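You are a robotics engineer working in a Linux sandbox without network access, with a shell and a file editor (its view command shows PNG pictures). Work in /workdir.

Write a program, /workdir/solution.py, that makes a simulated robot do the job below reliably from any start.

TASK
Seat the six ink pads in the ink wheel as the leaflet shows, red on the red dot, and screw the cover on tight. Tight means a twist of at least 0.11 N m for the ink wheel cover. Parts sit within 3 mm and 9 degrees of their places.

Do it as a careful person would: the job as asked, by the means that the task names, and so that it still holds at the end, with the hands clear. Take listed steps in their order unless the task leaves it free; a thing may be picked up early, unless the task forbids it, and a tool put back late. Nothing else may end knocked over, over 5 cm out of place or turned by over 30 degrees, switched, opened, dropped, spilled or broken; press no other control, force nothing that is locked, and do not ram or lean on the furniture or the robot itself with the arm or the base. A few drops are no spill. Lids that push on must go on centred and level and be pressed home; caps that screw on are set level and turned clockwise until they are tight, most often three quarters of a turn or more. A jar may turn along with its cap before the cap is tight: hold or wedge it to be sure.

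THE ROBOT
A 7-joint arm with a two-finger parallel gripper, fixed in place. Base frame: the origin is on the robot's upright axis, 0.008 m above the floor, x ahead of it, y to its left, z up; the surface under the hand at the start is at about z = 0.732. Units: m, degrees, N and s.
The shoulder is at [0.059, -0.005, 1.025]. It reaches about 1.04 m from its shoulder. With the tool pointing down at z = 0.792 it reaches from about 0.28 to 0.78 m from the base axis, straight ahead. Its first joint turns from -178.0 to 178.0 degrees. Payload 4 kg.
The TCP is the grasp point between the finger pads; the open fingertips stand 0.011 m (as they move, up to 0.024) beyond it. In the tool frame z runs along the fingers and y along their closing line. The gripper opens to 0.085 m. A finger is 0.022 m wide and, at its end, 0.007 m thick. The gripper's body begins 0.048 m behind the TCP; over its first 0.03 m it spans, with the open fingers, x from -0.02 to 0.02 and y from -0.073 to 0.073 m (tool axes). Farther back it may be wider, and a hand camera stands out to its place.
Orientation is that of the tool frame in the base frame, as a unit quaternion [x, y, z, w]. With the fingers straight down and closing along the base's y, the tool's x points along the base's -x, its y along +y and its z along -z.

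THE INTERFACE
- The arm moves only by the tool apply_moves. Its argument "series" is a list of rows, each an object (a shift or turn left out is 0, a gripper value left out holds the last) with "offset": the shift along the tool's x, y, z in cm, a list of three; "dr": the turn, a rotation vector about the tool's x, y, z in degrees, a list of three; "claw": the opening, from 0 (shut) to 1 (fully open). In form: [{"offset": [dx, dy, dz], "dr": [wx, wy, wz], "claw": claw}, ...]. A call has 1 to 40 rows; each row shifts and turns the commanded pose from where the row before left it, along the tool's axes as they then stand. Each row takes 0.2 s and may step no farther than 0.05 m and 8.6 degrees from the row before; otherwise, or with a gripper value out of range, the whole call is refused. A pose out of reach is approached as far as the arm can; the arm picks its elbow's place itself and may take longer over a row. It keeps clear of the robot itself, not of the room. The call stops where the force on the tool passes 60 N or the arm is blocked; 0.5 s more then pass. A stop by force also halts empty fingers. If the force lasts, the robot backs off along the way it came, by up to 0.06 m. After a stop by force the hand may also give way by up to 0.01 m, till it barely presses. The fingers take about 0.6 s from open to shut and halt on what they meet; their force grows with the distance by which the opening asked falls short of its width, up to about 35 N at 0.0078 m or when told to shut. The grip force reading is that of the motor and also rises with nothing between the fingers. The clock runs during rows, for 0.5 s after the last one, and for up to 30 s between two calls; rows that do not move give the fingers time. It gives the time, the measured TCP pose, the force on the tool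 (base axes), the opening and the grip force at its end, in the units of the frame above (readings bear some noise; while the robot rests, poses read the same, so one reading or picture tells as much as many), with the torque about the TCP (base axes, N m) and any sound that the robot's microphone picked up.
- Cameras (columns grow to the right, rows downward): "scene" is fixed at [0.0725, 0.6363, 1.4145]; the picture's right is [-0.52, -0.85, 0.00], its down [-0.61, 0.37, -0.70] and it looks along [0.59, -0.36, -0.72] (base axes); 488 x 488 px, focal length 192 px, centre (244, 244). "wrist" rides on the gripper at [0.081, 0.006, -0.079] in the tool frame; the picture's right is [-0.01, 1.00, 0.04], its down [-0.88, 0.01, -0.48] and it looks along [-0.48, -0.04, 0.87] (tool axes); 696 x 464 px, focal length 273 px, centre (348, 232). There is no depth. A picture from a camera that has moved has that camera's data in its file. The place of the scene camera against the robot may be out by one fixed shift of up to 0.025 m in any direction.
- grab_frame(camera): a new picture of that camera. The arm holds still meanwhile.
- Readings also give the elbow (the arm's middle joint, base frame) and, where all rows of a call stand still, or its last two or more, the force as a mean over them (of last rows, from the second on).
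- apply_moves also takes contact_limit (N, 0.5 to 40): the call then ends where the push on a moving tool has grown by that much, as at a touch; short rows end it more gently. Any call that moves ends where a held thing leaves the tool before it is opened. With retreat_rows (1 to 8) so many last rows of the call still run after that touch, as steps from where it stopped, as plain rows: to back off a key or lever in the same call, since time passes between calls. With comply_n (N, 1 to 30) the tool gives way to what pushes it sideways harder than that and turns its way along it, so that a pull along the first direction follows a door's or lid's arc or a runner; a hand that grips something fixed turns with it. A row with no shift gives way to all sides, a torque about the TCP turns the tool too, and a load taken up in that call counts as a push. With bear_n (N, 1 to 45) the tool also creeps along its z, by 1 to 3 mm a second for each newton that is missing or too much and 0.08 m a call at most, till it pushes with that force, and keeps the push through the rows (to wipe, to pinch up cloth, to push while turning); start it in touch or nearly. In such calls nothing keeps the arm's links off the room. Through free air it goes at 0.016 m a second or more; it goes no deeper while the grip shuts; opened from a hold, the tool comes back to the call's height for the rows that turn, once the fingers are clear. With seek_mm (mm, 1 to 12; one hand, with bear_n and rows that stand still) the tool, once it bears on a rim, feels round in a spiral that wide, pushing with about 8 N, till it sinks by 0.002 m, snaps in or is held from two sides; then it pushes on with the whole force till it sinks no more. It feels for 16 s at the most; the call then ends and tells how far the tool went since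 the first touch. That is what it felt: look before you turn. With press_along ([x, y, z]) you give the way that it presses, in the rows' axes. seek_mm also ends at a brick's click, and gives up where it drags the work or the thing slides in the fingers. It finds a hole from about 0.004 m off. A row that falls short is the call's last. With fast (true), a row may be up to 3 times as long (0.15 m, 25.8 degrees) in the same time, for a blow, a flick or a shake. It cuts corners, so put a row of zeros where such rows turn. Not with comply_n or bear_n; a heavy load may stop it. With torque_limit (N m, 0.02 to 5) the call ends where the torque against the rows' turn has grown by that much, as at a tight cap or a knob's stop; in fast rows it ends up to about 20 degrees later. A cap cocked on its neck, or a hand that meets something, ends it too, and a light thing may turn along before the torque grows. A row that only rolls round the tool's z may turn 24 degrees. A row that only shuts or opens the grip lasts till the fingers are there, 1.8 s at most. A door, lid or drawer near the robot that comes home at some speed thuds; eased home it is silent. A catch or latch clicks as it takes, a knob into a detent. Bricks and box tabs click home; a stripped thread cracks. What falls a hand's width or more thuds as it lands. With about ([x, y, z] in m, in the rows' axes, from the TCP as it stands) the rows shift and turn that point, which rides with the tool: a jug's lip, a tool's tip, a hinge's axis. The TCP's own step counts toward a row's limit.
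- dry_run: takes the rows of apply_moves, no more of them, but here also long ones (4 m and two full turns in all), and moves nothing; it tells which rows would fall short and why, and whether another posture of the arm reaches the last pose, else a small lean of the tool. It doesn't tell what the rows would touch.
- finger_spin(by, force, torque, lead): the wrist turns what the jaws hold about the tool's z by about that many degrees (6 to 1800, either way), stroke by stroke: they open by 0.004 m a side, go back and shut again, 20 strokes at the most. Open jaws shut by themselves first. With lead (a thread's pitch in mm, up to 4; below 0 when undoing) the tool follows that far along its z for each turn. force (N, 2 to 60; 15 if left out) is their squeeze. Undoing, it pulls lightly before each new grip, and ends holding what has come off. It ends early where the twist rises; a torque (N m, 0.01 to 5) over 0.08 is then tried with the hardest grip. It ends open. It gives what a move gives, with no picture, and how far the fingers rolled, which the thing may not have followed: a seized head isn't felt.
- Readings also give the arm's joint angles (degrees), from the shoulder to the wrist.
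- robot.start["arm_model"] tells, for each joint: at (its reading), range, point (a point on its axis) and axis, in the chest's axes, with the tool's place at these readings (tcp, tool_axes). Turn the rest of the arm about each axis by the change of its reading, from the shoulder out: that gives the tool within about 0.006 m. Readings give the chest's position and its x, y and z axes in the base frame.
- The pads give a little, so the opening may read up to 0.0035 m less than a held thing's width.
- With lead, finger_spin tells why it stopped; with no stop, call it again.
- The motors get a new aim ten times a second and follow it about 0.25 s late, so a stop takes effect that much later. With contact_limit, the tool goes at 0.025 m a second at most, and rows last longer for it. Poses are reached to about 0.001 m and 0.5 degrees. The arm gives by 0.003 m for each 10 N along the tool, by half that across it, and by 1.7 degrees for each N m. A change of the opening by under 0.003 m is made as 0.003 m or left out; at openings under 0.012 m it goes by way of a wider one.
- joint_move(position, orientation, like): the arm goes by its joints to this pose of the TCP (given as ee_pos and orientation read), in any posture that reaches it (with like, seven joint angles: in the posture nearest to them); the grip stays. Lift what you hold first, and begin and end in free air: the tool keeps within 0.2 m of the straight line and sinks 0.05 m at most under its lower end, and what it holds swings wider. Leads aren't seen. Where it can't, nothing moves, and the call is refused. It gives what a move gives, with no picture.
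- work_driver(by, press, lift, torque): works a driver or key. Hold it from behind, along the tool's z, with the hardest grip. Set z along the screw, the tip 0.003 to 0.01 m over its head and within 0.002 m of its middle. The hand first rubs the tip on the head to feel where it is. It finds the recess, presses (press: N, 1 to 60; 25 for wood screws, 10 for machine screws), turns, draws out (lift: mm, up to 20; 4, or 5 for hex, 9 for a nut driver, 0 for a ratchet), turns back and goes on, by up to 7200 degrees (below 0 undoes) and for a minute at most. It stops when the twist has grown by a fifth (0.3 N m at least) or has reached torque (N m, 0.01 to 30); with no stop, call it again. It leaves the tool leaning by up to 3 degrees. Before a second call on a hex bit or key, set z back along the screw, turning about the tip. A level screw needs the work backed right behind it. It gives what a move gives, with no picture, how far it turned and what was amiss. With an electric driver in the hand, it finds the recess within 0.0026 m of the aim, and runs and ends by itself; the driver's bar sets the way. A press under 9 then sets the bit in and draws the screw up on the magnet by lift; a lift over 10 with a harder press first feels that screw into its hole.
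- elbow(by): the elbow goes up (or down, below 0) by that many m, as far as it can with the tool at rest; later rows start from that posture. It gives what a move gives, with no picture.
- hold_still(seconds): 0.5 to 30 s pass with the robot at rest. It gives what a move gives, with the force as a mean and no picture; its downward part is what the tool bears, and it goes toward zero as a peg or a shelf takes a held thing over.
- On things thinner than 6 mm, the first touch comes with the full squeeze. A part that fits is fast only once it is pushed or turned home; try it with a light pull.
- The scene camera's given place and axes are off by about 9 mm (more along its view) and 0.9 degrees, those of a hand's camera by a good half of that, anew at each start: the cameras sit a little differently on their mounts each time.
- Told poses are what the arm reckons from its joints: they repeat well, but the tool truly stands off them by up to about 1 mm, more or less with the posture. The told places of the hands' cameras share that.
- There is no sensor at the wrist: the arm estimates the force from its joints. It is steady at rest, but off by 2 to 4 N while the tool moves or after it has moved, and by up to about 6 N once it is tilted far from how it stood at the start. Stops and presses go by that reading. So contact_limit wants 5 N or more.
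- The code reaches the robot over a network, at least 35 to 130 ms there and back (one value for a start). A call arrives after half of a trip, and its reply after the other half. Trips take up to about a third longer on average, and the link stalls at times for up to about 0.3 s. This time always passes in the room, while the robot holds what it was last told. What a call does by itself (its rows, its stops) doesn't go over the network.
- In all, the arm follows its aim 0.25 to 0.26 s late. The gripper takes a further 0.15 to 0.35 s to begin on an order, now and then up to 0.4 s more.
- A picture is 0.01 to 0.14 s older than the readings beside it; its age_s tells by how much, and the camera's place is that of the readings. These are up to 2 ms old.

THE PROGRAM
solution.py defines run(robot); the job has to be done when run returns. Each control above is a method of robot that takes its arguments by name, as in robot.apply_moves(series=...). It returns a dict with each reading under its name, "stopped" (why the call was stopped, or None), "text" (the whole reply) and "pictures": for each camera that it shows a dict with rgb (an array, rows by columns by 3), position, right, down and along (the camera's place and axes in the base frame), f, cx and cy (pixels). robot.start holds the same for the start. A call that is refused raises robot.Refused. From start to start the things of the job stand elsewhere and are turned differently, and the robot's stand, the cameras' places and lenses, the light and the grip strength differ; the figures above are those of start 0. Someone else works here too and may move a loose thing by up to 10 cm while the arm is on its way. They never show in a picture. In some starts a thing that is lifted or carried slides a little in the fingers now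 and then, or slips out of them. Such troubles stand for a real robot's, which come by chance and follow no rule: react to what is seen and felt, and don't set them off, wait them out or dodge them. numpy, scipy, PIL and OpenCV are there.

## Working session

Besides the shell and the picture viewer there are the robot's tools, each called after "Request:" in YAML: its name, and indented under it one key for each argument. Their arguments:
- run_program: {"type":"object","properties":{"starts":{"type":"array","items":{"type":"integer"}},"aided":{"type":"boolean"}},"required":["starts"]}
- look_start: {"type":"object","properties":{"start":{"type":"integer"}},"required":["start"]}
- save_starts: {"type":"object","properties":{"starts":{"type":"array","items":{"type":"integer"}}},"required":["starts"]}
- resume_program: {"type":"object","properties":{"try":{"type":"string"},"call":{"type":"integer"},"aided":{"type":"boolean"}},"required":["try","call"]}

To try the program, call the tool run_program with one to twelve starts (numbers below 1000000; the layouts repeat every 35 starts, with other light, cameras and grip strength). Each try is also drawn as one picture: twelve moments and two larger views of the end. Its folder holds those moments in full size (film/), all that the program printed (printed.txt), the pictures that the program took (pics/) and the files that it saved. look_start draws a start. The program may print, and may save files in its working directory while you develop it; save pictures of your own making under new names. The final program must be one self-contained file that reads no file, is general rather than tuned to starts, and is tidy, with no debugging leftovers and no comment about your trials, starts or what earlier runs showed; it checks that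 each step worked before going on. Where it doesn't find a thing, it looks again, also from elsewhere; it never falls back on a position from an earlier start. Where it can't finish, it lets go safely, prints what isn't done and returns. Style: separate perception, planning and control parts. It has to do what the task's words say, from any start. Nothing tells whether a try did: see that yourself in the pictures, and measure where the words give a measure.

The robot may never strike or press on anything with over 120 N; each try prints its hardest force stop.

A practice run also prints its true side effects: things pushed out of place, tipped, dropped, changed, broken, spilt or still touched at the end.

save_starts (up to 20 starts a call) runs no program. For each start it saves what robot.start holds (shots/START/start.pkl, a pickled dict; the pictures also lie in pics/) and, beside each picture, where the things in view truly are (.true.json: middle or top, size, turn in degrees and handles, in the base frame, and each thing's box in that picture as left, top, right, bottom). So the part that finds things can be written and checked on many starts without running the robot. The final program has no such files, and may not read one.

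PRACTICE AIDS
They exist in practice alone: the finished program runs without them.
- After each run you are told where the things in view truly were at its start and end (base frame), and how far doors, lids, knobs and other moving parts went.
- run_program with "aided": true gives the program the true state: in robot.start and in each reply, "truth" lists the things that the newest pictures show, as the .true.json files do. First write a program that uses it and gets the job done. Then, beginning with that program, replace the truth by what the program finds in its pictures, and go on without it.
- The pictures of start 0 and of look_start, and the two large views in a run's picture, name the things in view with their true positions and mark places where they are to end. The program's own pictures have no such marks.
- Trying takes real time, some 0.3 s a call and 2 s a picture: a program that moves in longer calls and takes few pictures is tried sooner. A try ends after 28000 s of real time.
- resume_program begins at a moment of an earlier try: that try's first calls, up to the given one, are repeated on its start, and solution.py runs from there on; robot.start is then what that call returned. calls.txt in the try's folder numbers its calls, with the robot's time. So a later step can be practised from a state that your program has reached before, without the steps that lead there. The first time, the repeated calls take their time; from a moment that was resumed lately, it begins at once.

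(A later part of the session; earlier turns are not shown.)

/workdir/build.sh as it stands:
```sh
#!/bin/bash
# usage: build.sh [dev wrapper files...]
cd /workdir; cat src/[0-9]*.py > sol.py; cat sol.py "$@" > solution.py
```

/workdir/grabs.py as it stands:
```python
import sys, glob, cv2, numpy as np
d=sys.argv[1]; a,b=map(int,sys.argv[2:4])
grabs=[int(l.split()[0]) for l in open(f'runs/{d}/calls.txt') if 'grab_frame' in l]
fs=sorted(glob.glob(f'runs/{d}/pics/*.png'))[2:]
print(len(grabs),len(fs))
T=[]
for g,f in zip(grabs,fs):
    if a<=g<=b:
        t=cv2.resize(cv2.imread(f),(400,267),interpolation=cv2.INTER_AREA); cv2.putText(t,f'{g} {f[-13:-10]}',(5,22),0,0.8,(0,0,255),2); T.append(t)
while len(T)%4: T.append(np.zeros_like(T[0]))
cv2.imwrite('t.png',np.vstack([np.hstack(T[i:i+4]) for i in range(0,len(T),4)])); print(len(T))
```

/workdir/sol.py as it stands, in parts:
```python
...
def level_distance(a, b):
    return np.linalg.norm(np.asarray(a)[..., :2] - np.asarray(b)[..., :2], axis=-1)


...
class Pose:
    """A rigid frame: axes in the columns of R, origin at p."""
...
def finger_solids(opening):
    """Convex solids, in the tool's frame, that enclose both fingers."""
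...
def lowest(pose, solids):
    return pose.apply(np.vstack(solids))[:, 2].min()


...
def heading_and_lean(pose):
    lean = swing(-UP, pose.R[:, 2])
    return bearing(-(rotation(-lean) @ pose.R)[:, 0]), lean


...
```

View /workdir/t.png

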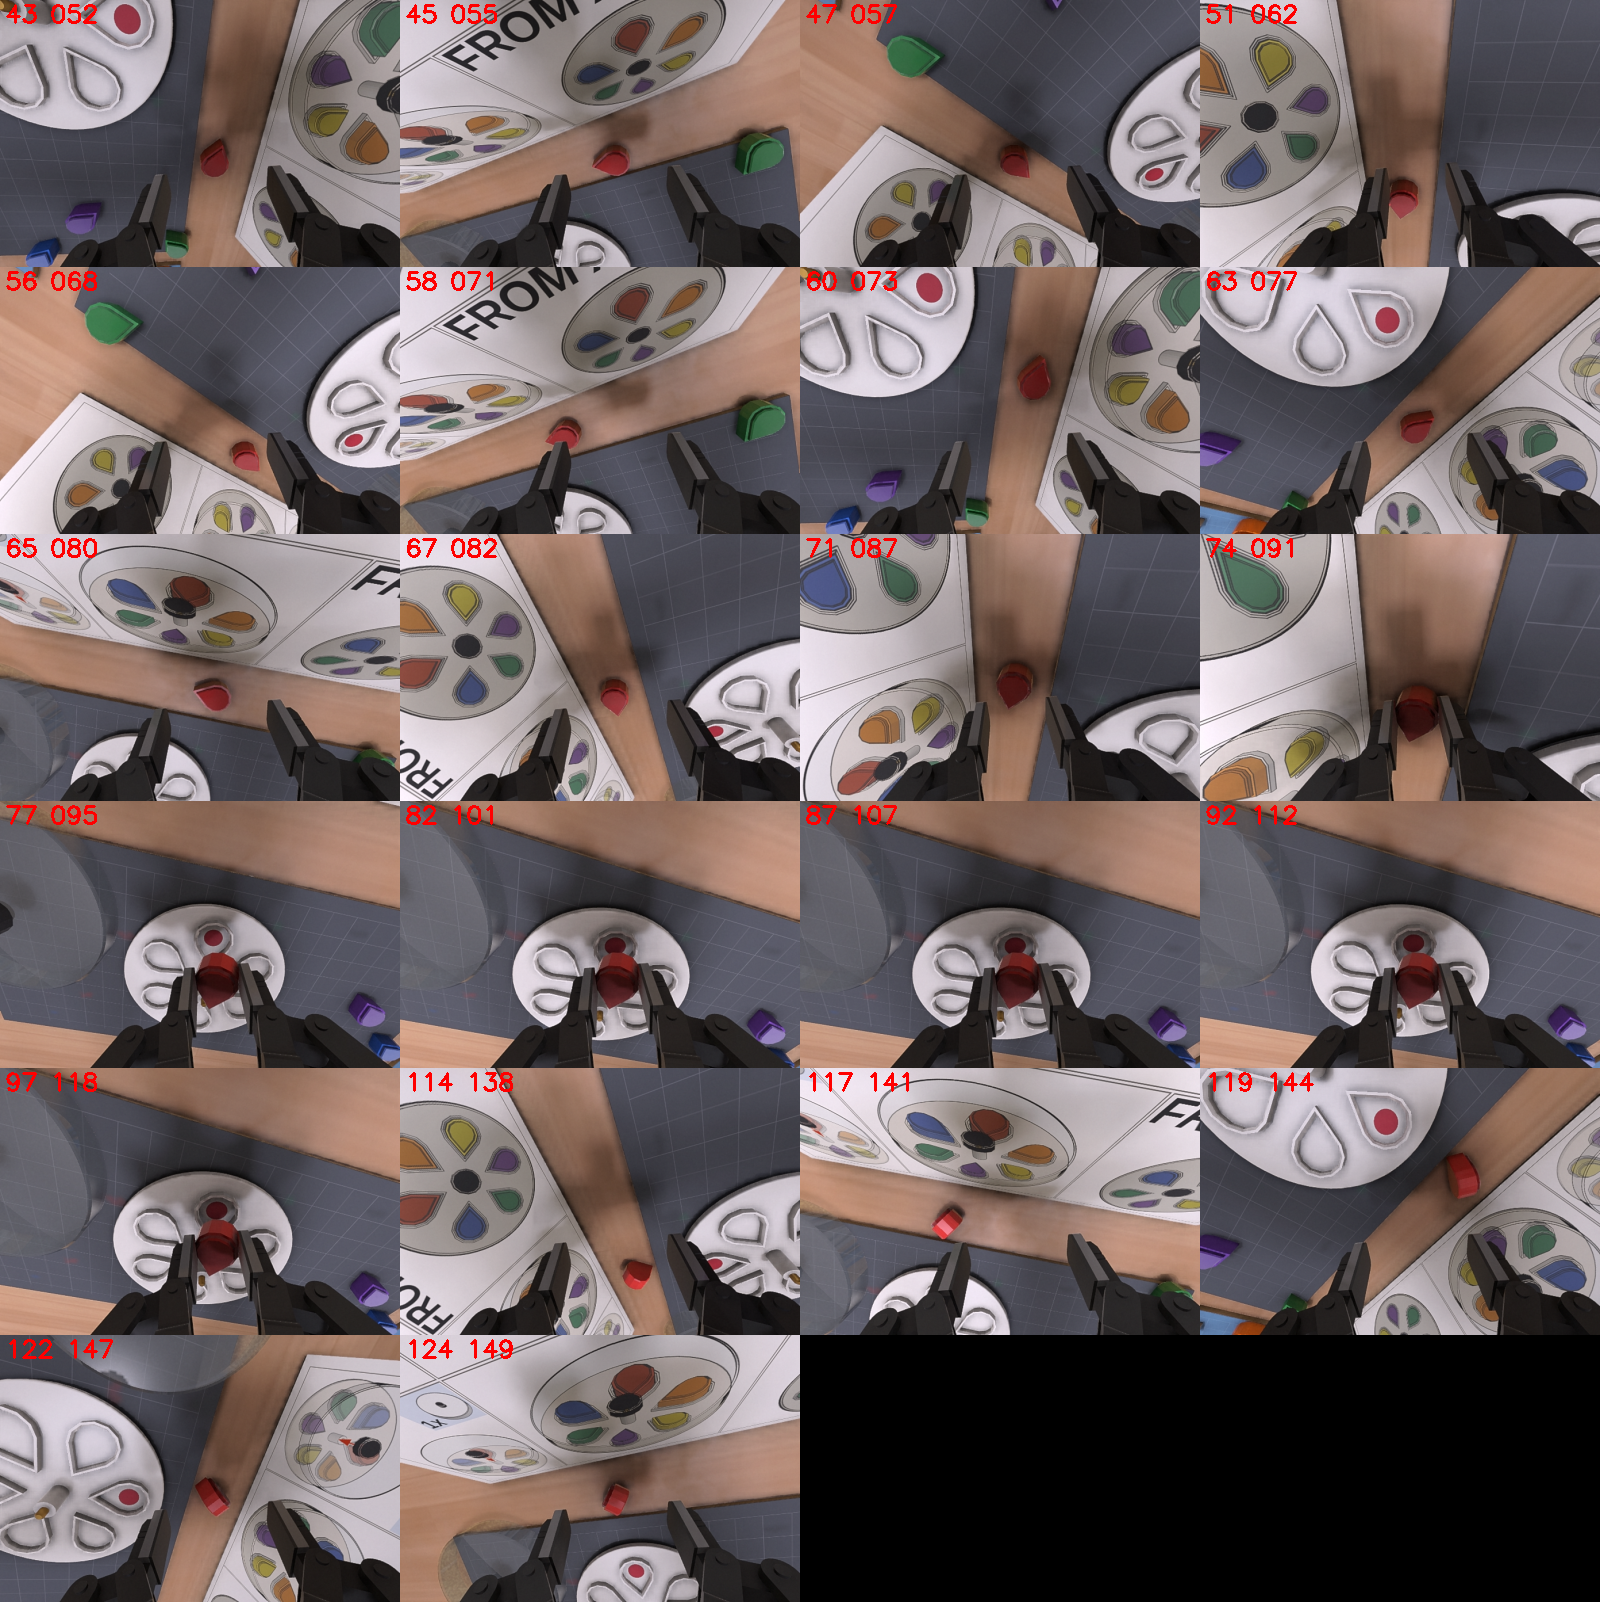

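```bash
cd /workdir; cp solution.py versions/final028.py; cat dev/trace.py; cat dev/rec.py; ./build.sh dev/rec.py dev/trace.py
```

```text
_run=run
def run(robot):
    import traceback,sys
    np.set_printoptions(precision=2,suppress=True,linewidth=200)
    R=_Rec(robot);G=globals();LOG=open('log.txt','w')
    def log(*a): print(R.n,'v%d'%(R.k-1),*a,file=LOG,flush=True)
    _p=print
    G['print']=lambda *a,**k:(_p(*a,**k),None if 'file' in k else log('>>',*a))
    def hook(cls,name,post,pre=None):
        f=G[name] if cls is None else getattr(cls,name)
        def g(*a,**k):
            if pre: pre(*a,**k)
            r=f(*a,**k)
            try: post(r,*a,**k)
            except Exception: log('HOOK',name,traceback.format_exc()[-200:])
            return r
        if cls is None: G[name]=g
        else: setattr(cls,name,g)
    def rel(a,b):
        d=a.inverse()@b;return np.r_[1000*d.p,rotation_vector(d.R)].round(1)
    def dump(s):
        sc=s.scene;w=sc.wheel;c=s.arm.calibration
        return ((c.mount_error,c.gains,c.joint_errors),w.centre,w.yaw,w.scale)
    def truth(sc,name):
        p=sc.poses[name].apply(sc.wheel.scale*np.array((0,0,.0233) if name==COVER else (-.0055,0,.01)))
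        T=[t for t in R.truth or [] if t['name']==('ink wheel cover' if name==COVER else 'petal ink pad')]
        if not T: return ''
        t=min(T,key=lambda t:level_distance(t['centre'],p));return 'ERR %s yaw %.0f true tilt %d'%((1000*(p-t['centre'])).round(1),wrap(sc.poses[name].yaw-t['yaw']-90) if name!=COVER else t['yaw'],t['tilt'])
    hook(Scout,'measure_wheel',lambda r,s:(_pk.dump(dump(s),open('cal.pkl','wb')),log('wheel',(1000*s.scene.wheel.centre).round(1),'%.1f %.3f'%(s.scene.wheel.yaw,s.scene.wheel.scale))))
    hook(None,'calibrate',lambda r,*a:log('cal %.2f'%r[2],np.round(r[0].joint_errors,2),(1000*r[1].centre).round(1)))
    hook(Scout,'take_stock',lambda r,s:(_pk.dump((s.scene.order,s.scene.tints),open('stock.pkl','wb')),log('stock',s.scene.order,[int(np.angle(t,deg=True)) for t in s.scene.tints.values()])))
    hook(Scout,'locate',lambda r,s,n:log('locate',n,(1000*(s.scene.poses[n].p-s.scene.wheel.mat_z*UP)).round(1),'tilt %.0f'%s.scene.poses[n].tilt,truth(s.scene,n)),lambda s,n:setattr(R,'tag',n))
    hook(Scout,'search',lambda r,s,n:log('SEARCH',n))
    last={}
    hook(None,'settle',lambda r,solid,guess,*a,**k:last.update(fit=r,guess=guess))
    hook(Scout,'is_there',lambda r,s,n,v,*a,**k:log(' there' if r else ' NOT THERE',n,'%.2f'%last['fit'].support,rel(last['guess'],last['fit'].pose)))
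    hook(None,'refind_wheel',lambda r,v,w,s:log(' rim',r and ((1000*(r.centre-w.centre))[:2].round(1),round(float(r.yaw-w.yaw),1))))
    def held(r,view,l,solid,pose,*a):
        piv=Pose(pose.apply(solid.mean(0)),view.tool.R);log('  held','%.2f'%r.support,rel(piv,r.pose@pose.inverse()@piv),'w %.1f'%(1000*view.posture.opening))
        _pk.dump((pose.p,pose.R,r.pose.p,r.pose.R),open('held%03d.pkl'%(R.k-1),'wb'))
    hook(None,'fit_held',held)
    hook(Planner,'transfer',lambda r,s,n,g,t:log(' plan',n,'%.1f'%r.cost,r.grip and 'head %.0f pitch %.0f cost %.1f roll %.0f->%.0f'%(heading_and_lean(r.grip.hold)[0],angle_between(r.grip.hold.R[:,2],-UP),r.grip.cost,s.kinematics.roll(s.scene.poses[n]@r.grip.reach),s.kinematics.roll(r.target@r.grip.hold))))
    hook(Hand,'pull_tight',lambda r,s:log('TIGHT' if r else 'not tight',R.tz[-6:]))
    hook(Scout,'find_wheel_again',lambda r,s:log('again',(1000*s.scene.wheel.centre).round(1),'%.1f'%s.scene.wheel.yaw))
    hook(Hand,'lower',lambda r,s,t,*a,**k:log(' lower gap %.1f'%(1000*r),rel(t@s.grip.hold,s.arm.pose),s.arm.reading['force']))
    try: _run(R)
    except Exception: G['print']('CRASH',traceback.format_exc()[-700:])
    R.tag='end'
    R.grab_frame(camera='wrist');R.grab_frame(camera='scene')

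# ---- dev wrapper ----
import pickle as _pk, time as _time
class _Rec:
    def __init__(s,robot):
        s._r=robot; s.start=robot.start; s.Refused=robot.Refused; s.last=robot.start; s.n=0; s.k=0; s.log=open('moves.txt','w'); s.truth=robot.start.get('truth',[]); s.tag=''; s.tz=[]
    def __getattr__(s,name):
        f=getattr(s._r,name)
        def call(**k):
            import sys
            r=f(**k); s.n+=1
            fr=sys._getframe(1);st=[]
            while fr and fr.f_code.co_name!='run': st.append(fr.f_code.co_name);fr=fr.f_back
            st='<'.join(st)
            if name=='grab_frame':
                s.truth=r.get('truth',[])
                pic=dict(list(r['pictures'].values())[0]); pic['rgb']=cv2.imencode('.png',np.asarray(pic['rgb']))[1]
                _pk.dump({'pic':pic,'cam':k['camera'],'reading':{a:b for a,b in s.last.items() if a not in('pictures','truth')},'truth':r.get('truth'),'call':s.n,'stack':st,'tag':s.tag},open(f'v{s.k:03d}.pkl','wb'))
                print(s.n,'PIC',s.k,st,file=s.log,flush=True); s.k+=1
            else:
                s.last=r;s.tz.append(r['wrist_torque'][2])
                extra=[l for l in r['text'].split('\n') if not l.startswith(('t:','ee_pos','orient','force','mean force','wrist_t','width','finger_f','joint','elbow','chest'))]
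                print(s.n,name[:6],{a:(len(b) if a=='series' else b) for a,b in k.items() if a not in('position','orientation','like')},'t',r['t'],r['ee_pos'],'F',r['force'],'Tz',r['wrist_torque'][2],'w',r['width'],'q',[int(round(q)) for q in r['joint angles']],' '.join(e[:90] for e in extra),'STOPPED' if r['stopped'] else '',st,file=s.log,flush=True)
            return r
        return call
```

Request:
run_program:
  starts: [113,107,108]
  aided: true

```text
start 113: the program ran to its end; ended at 589 s after 291 calls; force stops 0; side effects: none; picture: runs/029_start113/film.png
truly, at the start (base frame, m): ink wheel base middle [0.678, 0.221, 0.771], turned -93.0 degrees; petal ink pad middle [0.802, 0.092, 0.752], turned 164.0 degrees; petal ink pad middle [0.721, -0.115, 0.759], turned 118.0 degrees; petal ink pad middle [0.499, 0.036, 0.754], turned -143.0 degrees; petal ink pad middle [0.654, 0.025, 0.759], turned 126.0 degrees; petal ink pad middle [0.751, -0.037, 0.759], turned -148.0 degrees; petal ink pad middle [0.589, -0.034, 0.759], turned 139.0 degrees; ink wheel cover middle [0.747, 0.397, 0.772], turned -94.0 degrees; project board middle [0.665, 0.206, 0.745], turned -97.0 degrees
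truly, at the end (base frame, m): ink wheel base middle [0.678, 0.221, 0.771], turned -94.0 degrees; petal ink pad middle [0.726, 0.218, 0.771], turned -93.0 degrees; petal ink pad middle [0.7, 0.177, 0.771], turned -154.0 degrees; petal ink pad middle [0.651, 0.18, 0.771], turned 146.0 degrees; petal ink pad middle [0.628, 0.224, 0.771], turned 86.0 degrees; petal ink pad middle [0.656, 0.266, 0.771], turned 26.0 degrees; petal ink pad middle [0.705, 0.263, 0.771], turned -34.0 degrees; ink wheel cover middle [0.678, 0.221, 0.785], turned 155.0 degrees; project board middle [0.665, 0.206, 0.745], turned -97.0 degrees; ink wheel leaflet middle [0.951, 0.147, 0.872], turned -95.0 degrees; letter e block middle [0.652, -0.135, 0.764], turned -91.0 degrees; letter k block middle [0.594, -0.131, 0.764], turned -100.0 degrees; letter o block middle [0.536, -0.128, 0.764], turned -89.0 degrees; thumb nut middle [0.711, -0.177, 0.754], turned 87.0 degrees; letter y block middle [0.649, -0.188, 0.764], turned -87.0 degrees; heart block middle [0.591, -0.184, 0.764], turned -96.0 degrees
Trying again to seat the purple pad: the purple pad is not where it was.
Done: clockwise from the red dot sit red, orange, yellow, purple, green, blue, and the cover is tight.

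start 107: the program ran to its end; ended at 574 s after 296 calls; force stops 0; side effects: none; picture: runs/029_start107/film.png
truly, at the start (base frame, m): ink wheel base middle [0.658, 0.098, 0.766], turned -90.0 degrees; petal ink pad middle [0.619, -0.188, 0.752], turned -175.0 degrees; petal ink pad middle [0.804, -0.224, 0.748], turned 166.0 degrees; petal ink pad middle [0.471, 0.108, 0.748], turned -78.0 degrees; petal ink pad middle [0.424, -0.067, 0.748], turned 103.0 degrees; petal ink pad middle [0.668, -0.146, 0.755], turned 3.0 degrees; petal ink pad middle [0.602, -0.031, 0.755], turned 153.0 degrees; ink wheel cover middle [0.685, 0.332, 0.767], turned 131.0 degrees; project board middle [0.656, 0.097, 0.742], turned -97.0 degrees
truly, at the end (base frame, m): ink wheel base middle [0.658, 0.097, 0.766], turned -90.0 degrees; petal ink pad middle [0.704, 0.097, 0.766], turned -89.0 degrees; petal ink pad middle [0.681, 0.058, 0.766], turned -150.0 degrees; petal ink pad middle [0.635, 0.057, 0.766], turned 150.0 degrees; petal ink pad middle [0.613, 0.098, 0.766], turned 90.0 degrees; petal ink pad middle [0.635, 0.137, 0.766], turned 30.0 degrees; petal ink pad middle [0.681, 0.136, 0.766], turned -30.0 degrees; ink wheel cover middle [0.658, 0.097, 0.779], turned -132.0 degrees; project board middle [0.656, 0.097, 0.742], turned -97.0 degrees; ink wheel leaflet middle [0.919, 0.104, 0.867], turned -102.0 degrees; letter k block middle [0.584, -0.232, 0.761], turned -104.0 degrees; letter e block middle [0.64, -0.238, 0.761], turned -95.0 degrees; letter o block middle [0.528, -0.225, 0.761], turned -93.0 degrees; heart block middle [0.578, -0.283, 0.761], turned -100.0 degrees; letter y block middle [0.634, -0.29, 0.761], turned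 -91.0 degrees; letter t block middle [0.522, -0.276, 0.761], turned -88.0 degrees
Done: clockwise from the red dot sit red, orange, yellow, blue, purple, green, and the cover is tight.

start 108: the program ran to its end; ended at 611 s after 282 calls; force stops 0; side effects: none; picture: runs/029_start108/film.png
truly, at the start (base frame, m): ink wheel base middle [0.594, 0.22, 0.764], turned -83.0 degrees; petal ink pad middle [0.602, -0.029, 0.751], turned -26.0 degrees; petal ink pad middle [0.65, 0.003, 0.751], turned 43.0 degrees; petal ink pad middle [0.524, -0.019, 0.751], turned -86.0 degrees; petal ink pad middle [0.696, -0.093, 0.751], turned -77.0 degrees; petal ink pad middle [0.449, 0.12, 0.744], turned -133.0 degrees; petal ink pad middle [0.599, 0.045, 0.751], turned 101.0 degrees; ink wheel cover middle [0.607, 0.412, 0.765], turned -156.0 degrees; letter t block middle [0.514, -0.171, 0.756], turned -82.0 degrees; letter o block middle [0.516, -0.118, 0.756], turned -87.0 degrees; heart block middle [0.572, -0.172, 0.756], turned -94.0 degrees; letter k block middle [0.573, -0.119, 0.756], turned -98.0 degrees; letter y block middle [0.63, -0.173, 0.756], turned -85.0 degrees; letter e block middle [0.631, -0.12, 0.756], turned -89.0 degrees; thumb nut middle [0.691, -0.16, 0.746], turned 89.0 degrees; type holder middle [0.559, -0.35, 0.757], turned -91.0 degrees
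truly, at the end (base frame, m): ink wheel base middle [0.594, 0.221, 0.764], turned -84.0 degrees; petal ink pad middle [0.647, 0.227, 0.764], turned -83.0 degrees; petal ink pad middle [0.626, 0.178, 0.764], turned -144.0 degrees; petal ink pad middle [0.573, 0.172, 0.764], turned 156.0 degrees; petal ink pad middle [0.542, 0.215, 0.764], turned 97.0 degrees; petal ink pad middle [0.563, 0.264, 0.764], turned 37.0 degrees; petal ink pad middle [0.615, 0.27, 0.764], turned -23.0 degrees; ink wheel cover middle [0.594, 0.221, 0.779], turned 47.0 degrees; project board middle [0.611, 0.213, 0.737], turned -92.0 degrees; ink wheel leaflet middle [0.887, 0.204, 0.877], turned -86.0 degrees; letter k block middle [0.573, -0.119, 0.756], turned -98.0 degrees; letter e block middle [0.631, -0.12, 0.756], turned -89.0 degrees; letter o block middle [0.516, -0.118, 0.756], turned -87.0 degrees; heart block middle [0.572, -0.172, 0.756], turned -94.0 degrees; letter y block middle [0.63, -0.173, 0.756], turned -85.0 degrees; letter t block middle [0.514, -0.171, 0.756], turned -82.0 degrees
Done: clockwise from the red dot sit red, orange, yellow, purple, blue, green, and the cover is tight.
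```

```bash
cd /workdir && sed -n 68,116p runs/028_start113/calls.txt | tr '\n' ';'; cat > dev/probe.py <<'EOF'

def run(robot):
    np.set_printoptions(precision=4,suppress=True,linewidth=200)
    s=robot.start
    print(s['text'][:700].replace('\n',' | '))
    r=robot.grab_frame(camera='wrist')
    tool=Pose(s['ee_pos'],Rotation.from_quat(s['orientation']).as_matrix())
    print('lean',heading_and_lean(tool),'lowest finger',lowest(tool,finger_solids(s['width'])))
    for t in r.get('truth',[]):
        if level_distance(t['centre'],tool.p)<0.09: print({k:v for k,v in t.items() if k not in('box',)})
EOF
./build.sh dev/probe.py
```

```text
68 111.5 s apply_moves;69 112.7 s apply_moves;70 114.7 s apply_moves;71 114.8 s grab_frame;72 118.0 s apply_moves;73 119.2 s apply_moves;74 119.3 s grab_frame;75 121.3 s apply_moves;76 124.9 s apply_moves;77 125.0 s grab_frame;78 127.3 s apply_moves;79 128.7 s apply_moves;80 131.1 s apply_moves;81 132.7 s apply_moves;82 132.8 s grab_frame;83 134.4 s apply_moves;84 136.1 s apply_moves;85 138.4 s apply_moves;86 140.6 s apply_moves;87 140.6 s grab_frame;88 142.2 s apply_moves;89 143.6 s apply_moves;90 145.9 s apply_moves;91 147.5 s apply_moves;92 147.6 s grab_frame;93 149.6 s apply_moves;94 151.9 s apply_moves;95 154.7 s apply_moves;96 156.5 s apply_moves;97 156.6 s grab_frame;98 157.8 s apply_moves;99 159.2 s apply_moves;100 161.7 s apply_moves;101 163.7 s apply_moves;102 164.6 s apply_moves;103 165.8 s apply_moves;104 167.6 s apply_moves;105 168.4 s apply_moves;106 169.2 s apply_moves;107 170.6 s apply_moves;108 171.3 s apply_moves;109 172.1 s apply_moves;110 173.8 s apply_moves;111 175.2 s apply_moves;112 176.1 s elbow;113 179.5 s apply_moves;114 179.6 s grab_frame;115 182.3 s elbow;116 186.5 s apply_moves;
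```

Request:
resume_program:
  try: "028_start113"
  call: 80
  aided: true

```text
start 113: the program ran to its end; ended at 131 s after 1 calls; force stops 0; side effects: wheel red is still touched; picture: runs/030_start113/film.png
truly, at the start (base frame, m): ink wheel base middle [0.678, 0.221, 0.771], turned -93.0 degrees; petal ink pad middle [0.802, 0.092, 0.752], turned 164.0 degrees; petal ink pad middle [0.721, -0.115, 0.759], turned 118.0 degrees; petal ink pad middle [0.499, 0.036, 0.754], turned -143.0 degrees; petal ink pad middle [0.654, 0.025, 0.759], turned 126.0 degrees; petal ink pad middle [0.751, -0.037, 0.759], turned -148.0 degrees; petal ink pad middle [0.589, -0.034, 0.759], turned 139.0 degrees; ink wheel cover middle [0.747, 0.397, 0.772], turned -94.0 degrees; project board middle [0.665, 0.206, 0.745], turned -97.0 degrees
truly, at the end (base frame, m): ink wheel base middle [0.678, 0.221, 0.771], turned -93.0 degrees; petal ink pad middle [0.725, 0.218, 0.777], turned -89.0 degrees; petal ink pad middle [0.721, -0.115, 0.759], turned 118.0 degrees; petal ink pad middle [0.499, 0.036, 0.754], turned -143.0 degrees; petal ink pad middle [0.654, 0.025, 0.759], turned 126.0 degrees; petal ink pad middle [0.751, -0.037, 0.759], turned -148.0 degrees; petal ink pad middle [0.589, -0.034, 0.759], turned 139.0 degrees; ink wheel cover middle [0.747, 0.397, 0.772], turned -94.0 degrees; project board middle [0.665, 0.206, 0.745], turned -97.0 degrees; ink wheel leaflet middle [0.951, 0.147, 0.872], turned -95.0 degrees; letter e block middle [0.652, -0.135, 0.764], turned -91.0 degrees; letter k block middle [0.594, -0.131, 0.764], turned -100.0 degrees; thumb nut middle [0.711, -0.177, 0.754], turned 87.0 degrees; letter o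 block middle [0.536, -0.128, 0.764], turned -89.0 degrees; letter y block middle [0.649, -0.188, 0.764], turned -87.0 degrees; heart block middle [0.591, -0.184, 0.764], turned -96.0 degrees
t: 131.1 | ee_pos: [0.7323, 0.2182, 0.7985] | orientation: [0.99, 0.139, -0.028, -0.001] | force: [-0.1, 1.6, 1.0] | wrist_torque: [-0.31, 0.06, -0.02] | width: 0.0301 | finger_force: 44.9 | joint angles: [18.6, 76.5, 8.6, 16.2, -9.0, 90.7, -0.2] | elbow: [0.4499, 0.1249, 1.1218] | joints allow a turn about the tool's z of: [170.0, -180.0] | chest position: [-0.0, 0.0001, 1.0249] | chest axes: [[1.0, 0.0, 0.0], [0.0, 1.0, 0.0], [0.0, 0.0, 1.0]] | stopped in row 9: the force on the tool changed by as much as was asked; the commanded pose now lies on the row's line, as far along as the tool got
lean (-164.01537214103112, array([-0.3327,  3.1934,  0.    ])) lowest finger 0.7746024623881048
{'name': 'ink wheel base', 'centre': [0.678, 0.221, 0.771], 'size': [0.172, 0.172, 0.044], 'yaw': -93.0, 'tilt': 0, 'foot_top_z': [0.749, 0.793]}
{'name': 'petal ink pad', 'centre': [0.725, 0.218, 0.777], 'size': [0.03, 0.041, 0.02], 'yaw': -89.0, 'tilt': 12, 'foot_top_z': [0.764, 0.79]}
{'name': 'project board', 'centre': [0.665, 0.206, 0.745], 'size': [0.534, 0.253, 0.007], 'yaw': -97.0, 'tilt': 0, 'foot_top_z': [0.742, 0.749]}
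```

Request:
resume_program:
  try: "028_start113"
  call: 76
  aided: true

```text
start 113: the program ran to its end; ended at 125 s after 1 calls; force stops 0; side effects: wheel red is still touched; picture: runs/031_start113/film.png
truly, at the start (base frame, m): ink wheel base middle [0.678, 0.221, 0.771], turned -93.0 degrees; petal ink pad middle [0.802, 0.092, 0.752], turned 164.0 degrees; petal ink pad middle [0.721, -0.115, 0.759], turned 118.0 degrees; petal ink pad middle [0.499, 0.036, 0.754], turned -143.0 degrees; petal ink pad middle [0.654, 0.025, 0.759], turned 126.0 degrees; petal ink pad middle [0.751, -0.037, 0.759], turned -148.0 degrees; petal ink pad middle [0.589, -0.034, 0.759], turned 139.0 degrees; ink wheel cover middle [0.747, 0.397, 0.772], turned -94.0 degrees; project board middle [0.665, 0.206, 0.745], turned -97.0 degrees
truly, at the end (base frame, m): ink wheel base middle [0.678, 0.221, 0.771], turned -93.0 degrees; petal ink pad middle [0.727, 0.218, 0.816], turned -94.0 degrees; petal ink pad middle [0.721, -0.115, 0.759], turned 118.0 degrees; petal ink pad middle [0.499, 0.036, 0.754], turned -143.0 degrees; petal ink pad middle [0.654, 0.025, 0.759], turned 126.0 degrees; petal ink pad middle [0.751, -0.037, 0.759], turned -148.0 degrees; petal ink pad middle [0.589, -0.034, 0.759], turned 139.0 degrees; ink wheel cover middle [0.747, 0.397, 0.772], turned -94.0 degrees; project board middle [0.665, 0.206, 0.745], turned -97.0 degrees; ink wheel leaflet middle [0.951, 0.147, 0.872], turned -95.0 degrees; letter e block middle [0.652, -0.135, 0.764], turned -91.0 degrees; letter k block middle [0.594, -0.131, 0.764], turned -100.0 degrees; thumb nut middle [0.711, -0.177, 0.754], turned 87.0 degrees; letter o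 block middle [0.536, -0.128, 0.764], turned -89.0 degrees; letter y block middle [0.649, -0.188, 0.764], turned -87.0 degrees; heart block middle [0.591, -0.184, 0.764], turned -96.0 degrees
t: 124.9 | ee_pos: [0.7327, 0.2181, 0.8383] | orientation: [0.995, 0.102, -0.001, -0.002] | force: [-1.0, 1.1, 0.7] | mean force: [-0.94, 0.98, 0.55] | wrist_torque: [-0.15, -0.13, -0.04] | width: 0.0304 | finger_force: 44.3 | joint angles: [19.5, 69.4, 9.4, 25.2, -9.0, 85.9, -3.8] | elbow: [0.4332, 0.127, 1.1719] | joints allow a turn about the tool's z of: [180.0, -180.0] | chest position: [-0.0, 0.0001, 1.0249] | chest axes: [[1.0, 0.0, 0.0], [0.0, 1.0, 0.0], [0.0, 0.0, 1.0]]
lean (-168.2938173990004, array([ 0.2163,  0.1373, -0.    ])) lowest finger 0.815107957711917
{'name': 'ink wheel base', 'centre': [0.678, 0.221, 0.771], 'size': [0.172, 0.172, 0.044], 'yaw': -93.0, 'tilt': 0, 'foot_top_z': [0.749, 0.793]}
{'name': 'petal ink pad', 'centre': [0.727, 0.218, 0.816], 'size': [0.03, 0.041, 0.02], 'yaw': -94.0, 'tilt': 12, 'foot_top_z': [0.802, 0.83]}
{'name': 'project board', 'centre': [0.665, 0.206, 0.745], 'size': [0.534, 0.253, 0.007], 'yaw': -97.0, 'tilt': 0, 'foot_top_z': [0.742, 0.749]}
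```

Request:
resume_program:
  try: "028_start113"
  call: 73
  aided: true

```text
start 113: the program ran to its end; ended at 119 s after 1 calls; force stops 0; side effects: wheel red is still touched; picture: runs/032_start113/film.png
truly, at the start (base frame, m): ink wheel base middle [0.678, 0.221, 0.771], turned -93.0 degrees; petal ink pad middle [0.802, 0.092, 0.752], turned 164.0 degrees; petal ink pad middle [0.721, -0.115, 0.759], turned 118.0 degrees; petal ink pad middle [0.499, 0.036, 0.754], turned -143.0 degrees; petal ink pad middle [0.654, 0.025, 0.759], turned 126.0 degrees; petal ink pad middle [0.751, -0.037, 0.759], turned -148.0 degrees; petal ink pad middle [0.589, -0.034, 0.759], turned 139.0 degrees; ink wheel cover middle [0.747, 0.397, 0.772], turned -94.0 degrees; project board middle [0.665, 0.206, 0.745], turned -97.0 degrees
truly, at the end (base frame, m): ink wheel base middle [0.678, 0.221, 0.771], turned -93.0 degrees; petal ink pad middle [0.818, 0.147, 0.752], turned 167.0 degrees; petal ink pad middle [0.721, -0.115, 0.759], turned 118.0 degrees; petal ink pad middle [0.499, 0.036, 0.754], turned -143.0 degrees; petal ink pad middle [0.654, 0.025, 0.759], turned 126.0 degrees; petal ink pad middle [0.751, -0.037, 0.759], turned -148.0 degrees; petal ink pad middle [0.589, -0.034, 0.759], turned 139.0 degrees; ink wheel cover middle [0.747, 0.397, 0.772], turned -94.0 degrees; ink wheel leaflet middle [0.951, 0.147, 0.872], turned -95.0 degrees; project board middle [0.665, 0.206, 0.745], turned -97.0 degrees; letter e block middle [0.652, -0.135, 0.764], turned -91.0 degrees; thumb nut middle [0.711, -0.177, 0.754], turned 87.0 degrees; letter k block middle [0.594, -0.131, 0.764], turned -100.0 degrees; letter y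 block middle [0.649, -0.188, 0.764], turned -87.0 degrees; letter o block middle [0.536, -0.128, 0.764], turned -89.0 degrees; heart block middle [0.591, -0.184, 0.764], turned -96.0 degrees
t: 119.2 | ee_pos: [0.8128, 0.141, 0.7734] | orientation: [0.716, -0.69, 0.075, -0.078] | force: [0.9, 1.6, 0.6] | mean force: [0.71, 1.68, 0.11] | wrist_torque: [-0.29, 0.2, 0.0] | width: 0.0304 | finger_force: 44.3 | joint angles: [16.6, 71.3, 20.7, 35.4, -19.8, 63.0, -92.5] | elbow: [0.4442, 0.109, 1.1569] | joints allow a turn about the tool's z of: [90.0, -280.0] | chest position: [-0.0, 0.0001, 1.0249] | chest axes: [[1.0, 0.0, 0.0], [0.0, 1.0, 0.0], [0.0, 0.0, 1.0]]
lean (92.1188058279544, array([  0.4731, -12.4122,   0.    ])) lowest finger 0.745974974428531
{'name': 'petal ink pad', 'centre': [0.818, 0.147, 0.752], 'size': [0.03, 0.041, 0.02], 'yaw': 167.0, 'tilt': 0, 'foot_top_z': [0.742, 0.762]}
```

Request:
resume_program:
  try: "028_start113"
  call: 107
  aided: true

```text
start 113: the program ran to its end; ended at 171 s after 1 calls; force stops 0; side effects: wheel red is still touched; picture: runs/033_start113/film.png
truly, at the start (base frame, m): ink wheel base middle [0.678, 0.221, 0.771], turned -93.0 degrees; petal ink pad middle [0.802, 0.092, 0.752], turned 164.0 degrees; petal ink pad middle [0.721, -0.115, 0.759], turned 118.0 degrees; petal ink pad middle [0.499, 0.036, 0.754], turned -143.0 degrees; petal ink pad middle [0.654, 0.025, 0.759], turned 126.0 degrees; petal ink pad middle [0.751, -0.037, 0.759], turned -148.0 degrees; petal ink pad middle [0.589, -0.034, 0.759], turned 139.0 degrees; ink wheel cover middle [0.747, 0.397, 0.772], turned -94.0 degrees; project board middle [0.665, 0.206, 0.745], turned -97.0 degrees
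truly, at the end (base frame, m): ink wheel base middle [0.678, 0.221, 0.771], turned -93.0 degrees; petal ink pad middle [0.741, 0.2, 0.815], turned -112.0 degrees; petal ink pad middle [0.721, -0.115, 0.759], turned 118.0 degrees; petal ink pad middle [0.499, 0.036, 0.754], turned -143.0 degrees; petal ink pad middle [0.654, 0.025, 0.759], turned 126.0 degrees; petal ink pad middle [0.751, -0.037, 0.759], turned -148.0 degrees; petal ink pad middle [0.589, -0.034, 0.759], turned 139.0 degrees; ink wheel cover middle [0.747, 0.397, 0.772], turned -94.0 degrees; project board middle [0.665, 0.206, 0.745], turned -97.0 degrees; ink wheel leaflet middle [0.951, 0.147, 0.872], turned -95.0 degrees; letter e block middle [0.652, -0.135, 0.764], turned -91.0 degrees; letter k block middle [0.594, -0.131, 0.764], turned -100.0 degrees; thumb nut middle [0.711, -0.177, 0.754], turned 87.0 degrees; letter o block middle [0.536, -0.128, 0.764], turned -89.0 degrees; letter y block middle [0.649, -0.188, 0.764], turned -87.0 degrees; heart block middle [0.591, -0.184, 0.764], turned -96.0 degrees
t: 170.6 | ee_pos: [0.7471, 0.1974, 0.8366] | orientation: [0.998, -0.064, -0.021, -0.007] | force: [-0.3, 0.6, 0.3] | wrist_torque: [-0.17, 0.03, -0.06] | width: 0.0301 | finger_force: 44.9 | joint angles: [16.7, 79.3, 65.6, 2.0, -66.7, 101.9, -22.4] | elbow: [0.4599, 0.1099, 1.0968] | out of reach, approached as far as the arm can: row 2 (row 2: joint 4 at its end (1 is at the shoulder); short by 0.01 m and 8.0 degrees) | joints allow a turn about the tool's z of: [150.0, -190.0] | chest position: [-0.0, 0.0001, 1.0249] | chest axes: [[1.0, 0.0, 0.0], [0.0, 1.0, 0.0], [0.0, 0.0, 1.0]]
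lean (172.66149180872117, array([ 0.9543,  2.3497, -0.    ])) lowest finger 0.8127906547732382
{'name': 'ink wheel base', 'centre': [0.678, 0.221, 0.771], 'size': [0.172, 0.172, 0.044], 'yaw': -93.0, 'tilt': 0, 'foot_top_z': [0.749, 0.793]}
{'name': 'petal ink pad', 'centre': [0.741, 0.2, 0.815], 'size': [0.03, 0.041, 0.02], 'yaw': -112.0, 'tilt': 12, 'foot_top_z': [0.802, 0.828]}
{'name': 'project board', 'centre': [0.665, 0.206, 0.745], 'size': [0.534, 0.253, 0.007], 'yaw': -97.0, 'tilt': 0, 'foot_top_z': [0.742, 0.749]}
```

```bash
cd /workdir
./build.sh; grep grab_frame runs/028_start107/calls.txt | awk '{printf "%s ",$1}'; echo;  grep grab_frame runs/028_start108/calls.txt | awk '{printf "%s ",$1}'; echo; grep -n elbow runs/028_start10[78]/calls.txt; python grabs.py 028_start107 165 245
```

```text
2 3 5 7 9 11 13 16 18 20 22 24 31 33 36 38 40 42 45 47 49 53 56 59 65 68 70 72 76 79 86 88 90 93 95 97 99 101 103 105 107 110 112 114 118 121 124 129 135 138 140 142 146 151 153 155 159 161 163 167 170 177 179 181 185 188 191 197 200 202 204 208 211 218 220 222 225 227 229 232 234 236 238 240 242 246 249 259 261 269 271 273 276 278 280 282 284 286 288 290 294 297 307 309 311 315 318 321 327 330 332 334 338 341 344 350 353 355 357 361 364 367 373 376 379 381 383 386 388 390 393 396 398 400 403 405 407 410 413 415 417 420 422 424 428 431 434 442 444 446 489 491 493 
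2 3 5 7 9 11 13 16 18 20 22 24 31 33 36 38 40 42 44 47 49 51 55 58 61 67 70 72 74 78 81 84 90 93 95 97 101 104 107 113 117 119 121 125 128 135 137 139 142 144 146 149 151 153 155 157 159 161 163 167 173 175 177 180 182 184 187 189 191 193 195 197 201 204 214 216 218 222 225 228 234 237 239 241 245 248 251 257 260 262 264 268 271 274 280 283 285 287 289 292 294 296 300 302 304 308 311 314 322 324 326 399 401 403 
runs/028_start107/calls.txt:14:14 21.3 s elbow
runs/028_start107/calls.txt:34:34 51.9 s elbow
runs/028_start107/calls.txt:157:157 282.1 s elbow
runs/028_start107/calls.txt:265:265 469.4 s elbow
runs/028_start108/calls.txt:14:14 32.7 s elbow
runs/028_start108/calls.txt:34:34 64.8 s elbow
runs/028_start108/calls.txt:115:115 219.7 s elbow
runs/028_start108/calls.txt:298:298 574.1 s elbow
153 153
28
```

```bash
cd /workdir && python grabs.py 028_start107 236 297 && cp t.png t1.png && python grabs.py 028_start108 157 204 && python -c "
import cv2,numpy as np
a=cv2.imread('t1.png');b=cv2.imread('t.png');cv2.imwrite('t.png',cv2.resize(np.hstack([a,b[:a.shape[0]]]) if a.shape[0]<=b.shape[0] else np.hstack([a[:b.shape[0]],b]),None,fx=.6,fy=.6,interpolation=cv2.INTER_AREA))"; sed -n 246,272p runs/028_start107/calls.txt | tr '\n' ';'; echo; sed -n 163,174p runs/028_start108/calls.txt | tr '\n' ';'
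```

```text
153 153
24
114 114
20
246 431.8 s grab_frame;247 435.0 s apply_moves;248 436.2 s apply_moves;249 436.2 s grab_frame;250 438.5 s apply_moves;251 443.2 s apply_moves;252 446.0 s apply_moves;253 447.4 s apply_moves;254 450.4 s apply_moves;255 451.5 s apply_moves;256 454.1 s apply_moves;257 455.5 s apply_moves;258 459.3 s apply_moves;259 459.3 s grab_frame;260 463.5 s apply_moves;261 463.6 s grab_frame;262 466.6 s apply_moves;263 467.8 s apply_moves;264 468.5 s apply_moves;265 469.4 s elbow;266 472.6 s apply_moves;267 488.8 s joint_move;268 492.2 s apply_moves;269 492.3 s grab_frame;270 496.5 s apply_moves;271 496.6 s grab_frame;272 500.8 s apply_moves;
163 311.6 s grab_frame;164 317.6 s apply_moves;165 319.1 s apply_moves;166 321.3 s apply_moves;167 321.4 s grab_frame;168 325.5 s apply_moves;169 327.1 s apply_moves;170 330.4 s apply_moves;171 331.6 s apply_moves;172 335.7 s apply_moves;173 335.8 s grab_frame;174 340.0 s apply_moves;
```

View /workdir/t.png

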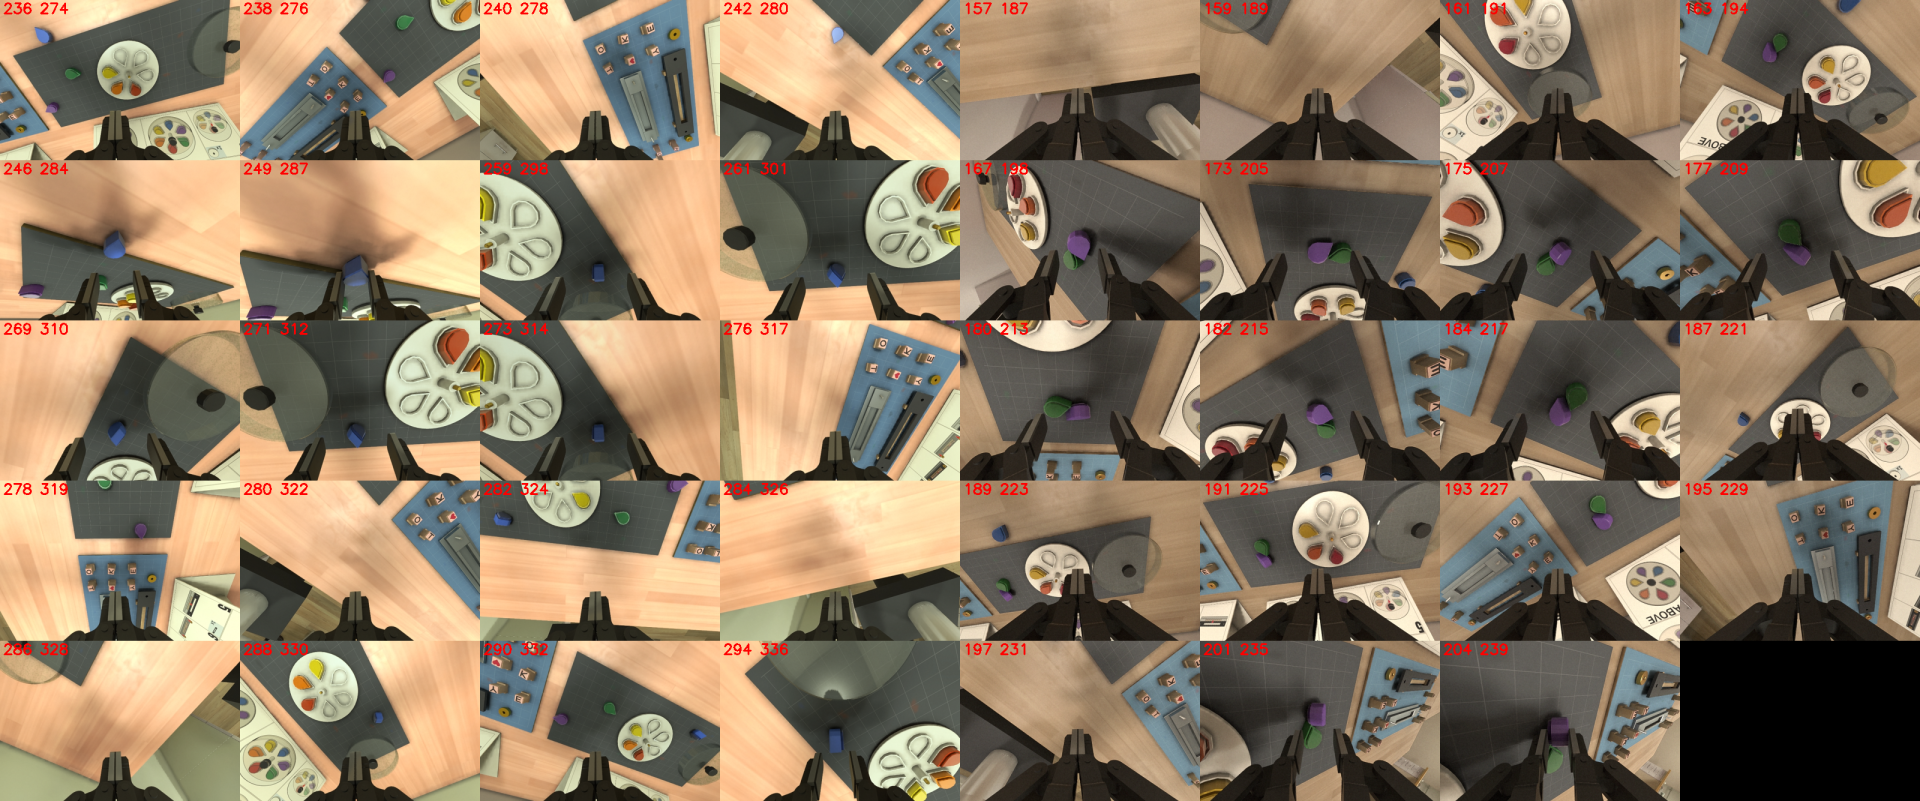

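```bash
cd /workdir && ./build.sh dev/probe.py
```

```text
(no output)
```

Request:
resume_program:
  try: "028_start107"
  call: 262
  aided: true

```text
start 107: the program ran to its end; ended at 467 s after 1 calls; force stops 0; side effects: none; picture: runs/034_start107/film.png
truly, at the start (base frame, m): ink wheel base middle [0.658, 0.098, 0.766], turned -90.0 degrees; petal ink pad middle [0.619, -0.188, 0.752], turned -175.0 degrees; petal ink pad middle [0.804, -0.224, 0.748], turned 166.0 degrees; petal ink pad middle [0.471, 0.108, 0.748], turned -78.0 degrees; petal ink pad middle [0.424, -0.067, 0.748], turned 103.0 degrees; petal ink pad middle [0.668, -0.146, 0.755], turned 3.0 degrees; petal ink pad middle [0.602, -0.031, 0.755], turned 153.0 degrees; ink wheel cover middle [0.685, 0.332, 0.767], turned 131.0 degrees; project board middle [0.656, 0.097, 0.742], turned -97.0 degrees
truly, at the end (base frame, m): ink wheel base middle [0.658, 0.098, 0.766], turned -90.0 degrees; petal ink pad middle [0.703, 0.098, 0.766], turned -89.0 degrees; petal ink pad middle [0.681, 0.058, 0.766], turned -151.0 degrees; petal ink pad middle [0.636, 0.057, 0.766], turned 150.0 degrees; petal ink pad middle [0.595, 0.23, 0.764], turned -127.0 degrees; petal ink pad middle [0.668, -0.146, 0.755], turned 3.0 degrees; petal ink pad middle [0.602, -0.031, 0.755], turned 153.0 degrees; ink wheel cover middle [0.685, 0.332, 0.767], turned 131.0 degrees; project board middle [0.656, 0.097, 0.742], turned -97.0 degrees; ink wheel leaflet middle [0.919, 0.104, 0.867], turned -102.0 degrees
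t: 466.6 | ee_pos: [0.6029, 0.2459, 0.8349] | orientation: [0.861, 0.509, -0.002, -0.003] | force: [0.6, 1.8, 0.4] | wrist_torque: [-0.41, 0.13, 0.05] | width: 0.0655 | finger_force: 0.0 | joint angles: [-2.6, 85.2, -102.4, 67.6, -90.1, -103.2, 175.6] | elbow: [0.4782, -0.032, 1.0658] | out of reach, approached as far as the arm can: row 10 (row 10: joint 7 at its end (1 is at the shoulder); short by 0.004 m and 7.0 degrees) | joints allow a turn about the tool's z of: [350.0, 0.0] | chest position: [-0.0001, -0.0, 1.0249] | chest axes: [[1.0, -0.0001, 0.0], [0.0001, 1.0, 0.0], [0.0, 0.0, 1.0]]
lean (-118.81912918910304, array([ 0.1793,  0.3722, -0.    ])) lowest finger 0.8178174583687962
{'name': 'petal ink pad', 'centre': [0.595, 0.23, 0.764], 'size': [0.028, 0.038, 0.019], 'yaw': -127.0, 'tilt': 90, 'foot_top_z': [0.742, 0.786]}
```

Request:
resume_program:
  try: "028_start107"
  call: 260
  aided: true

```text
start 107: the program ran to its end; ended at 464 s after 1 calls; force stops 0; side effects: none; picture: runs/035_start107/film.png
truly, at the start (base frame, m): ink wheel base middle [0.658, 0.098, 0.766], turned -90.0 degrees; petal ink pad middle [0.619, -0.188, 0.752], turned -175.0 degrees; petal ink pad middle [0.804, -0.224, 0.748], turned 166.0 degrees; petal ink pad middle [0.471, 0.108, 0.748], turned -78.0 degrees; petal ink pad middle [0.424, -0.067, 0.748], turned 103.0 degrees; petal ink pad middle [0.668, -0.146, 0.755], turned 3.0 degrees; petal ink pad middle [0.602, -0.031, 0.755], turned 153.0 degrees; ink wheel cover middle [0.685, 0.332, 0.767], turned 131.0 degrees; project board middle [0.656, 0.097, 0.742], turned -97.0 degrees
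truly, at the end (base frame, m): ink wheel base middle [0.658, 0.098, 0.766], turned -90.0 degrees; petal ink pad middle [0.703, 0.098, 0.766], turned -89.0 degrees; petal ink pad middle [0.681, 0.058, 0.766], turned -151.0 degrees; petal ink pad middle [0.636, 0.057, 0.766], turned 150.0 degrees; petal ink pad middle [0.595, 0.23, 0.764], turned -127.0 degrees; petal ink pad middle [0.668, -0.146, 0.755], turned 3.0 degrees; petal ink pad middle [0.602, -0.031, 0.755], turned 153.0 degrees; ink wheel cover middle [0.685, 0.332, 0.767], turned 131.0 degrees; project board middle [0.656, 0.097, 0.742], turned -97.0 degrees; ink wheel leaflet middle [0.919, 0.104, 0.867], turned -102.0 degrees
t: 463.5 | ee_pos: [0.6306, 0.2257, 0.8354] | orientation: [0.998, -0.059, -0.003, -0.001] | force: [0.9, -1.5, 0.6] | mean force: [1.43, -1.21, 0.74] | wrist_torque: [0.24, 0.12, 0.02] | width: 0.0655 | finger_force: 0.1 | joint angles: [0.5, 62.7, -53.3, 62.6, -132.7, -75.0, 125.2] | elbow: [0.4321, -0.004, 1.2219] | joints allow a turn about the tool's z of: [320.0, -50.0] | chest position: [-0.0001, -0.0, 1.0249] | chest axes: [[1.0, 0.0, 0.0], [0.0, 1.0, 0.0], [0.0, 0.0, 1.0]]
lean (173.23342476543655, array([ 0.1347,  0.3365, -0.    ])) lowest finger 0.818478082627302
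{'name': 'petal ink pad', 'centre': [0.595, 0.23, 0.764], 'size': [0.028, 0.038, 0.019], 'yaw': -127.0, 'tilt': 90, 'foot_top_z': [0.742, 0.786]}
```

```bash
cd /workdir && cat ed.py && grep -ln "def let_go\|def unwind\|def stand_clear\|def to_bare_mat" src/* && cat dev/faults.py
```

```text
def sub(p,a,b):
    s=open(p).read();assert s.count(a)==1,(p,a,s.count(a));open(p,'w').write(s.replace(a,b))
def cut(p,a,b,new):
    s=open(p).read();i=s.index(a);j=s.index(b,i+1) if b else len(s);open(p,'w').write(s[:i]+new+s[j:])
src/7_planning.py
src/8_arm.py
src/9_job.py
def _faults():
    done=set()
    def once(k):
        if k in done: return False
        done.add(k);print('FAULT',k);return True
    sp=Job.seat_pad
    def seat_pad(s,ink):
        sc=s.scene;i=sc.order.index(ink);w=sc.wheel
        if i==0 and once('A'): sc.move_wheel(replace(w,centre=w.centre+.07*direction(bearing(w.centre)+120),yaw=w.yaw+40))
        if i==4 and once('B'): sc.move_wheel(replace(w,centre=w.centre+.05*direction(bearing(w.centre)-140),yaw=w.yaw-75))
        if i==2 and once('C'):
            s.scout.locate(ink);s.hand.set_aside(ink,s.planner.to_bare_mat(ink,s.scout.bare_places(ink)));return False
        return sp(s,ink)
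    Job.seat_pad=seat_pad
    sd=Hand.screw_down
    def screw_down(s):
        if once('E'):
            s.straddle_knob(90);s.stroke(180);s.stroke(90);s.rise()
            return False
        return sd(s)
    Hand.screw_down=screw_down
_faults()
```

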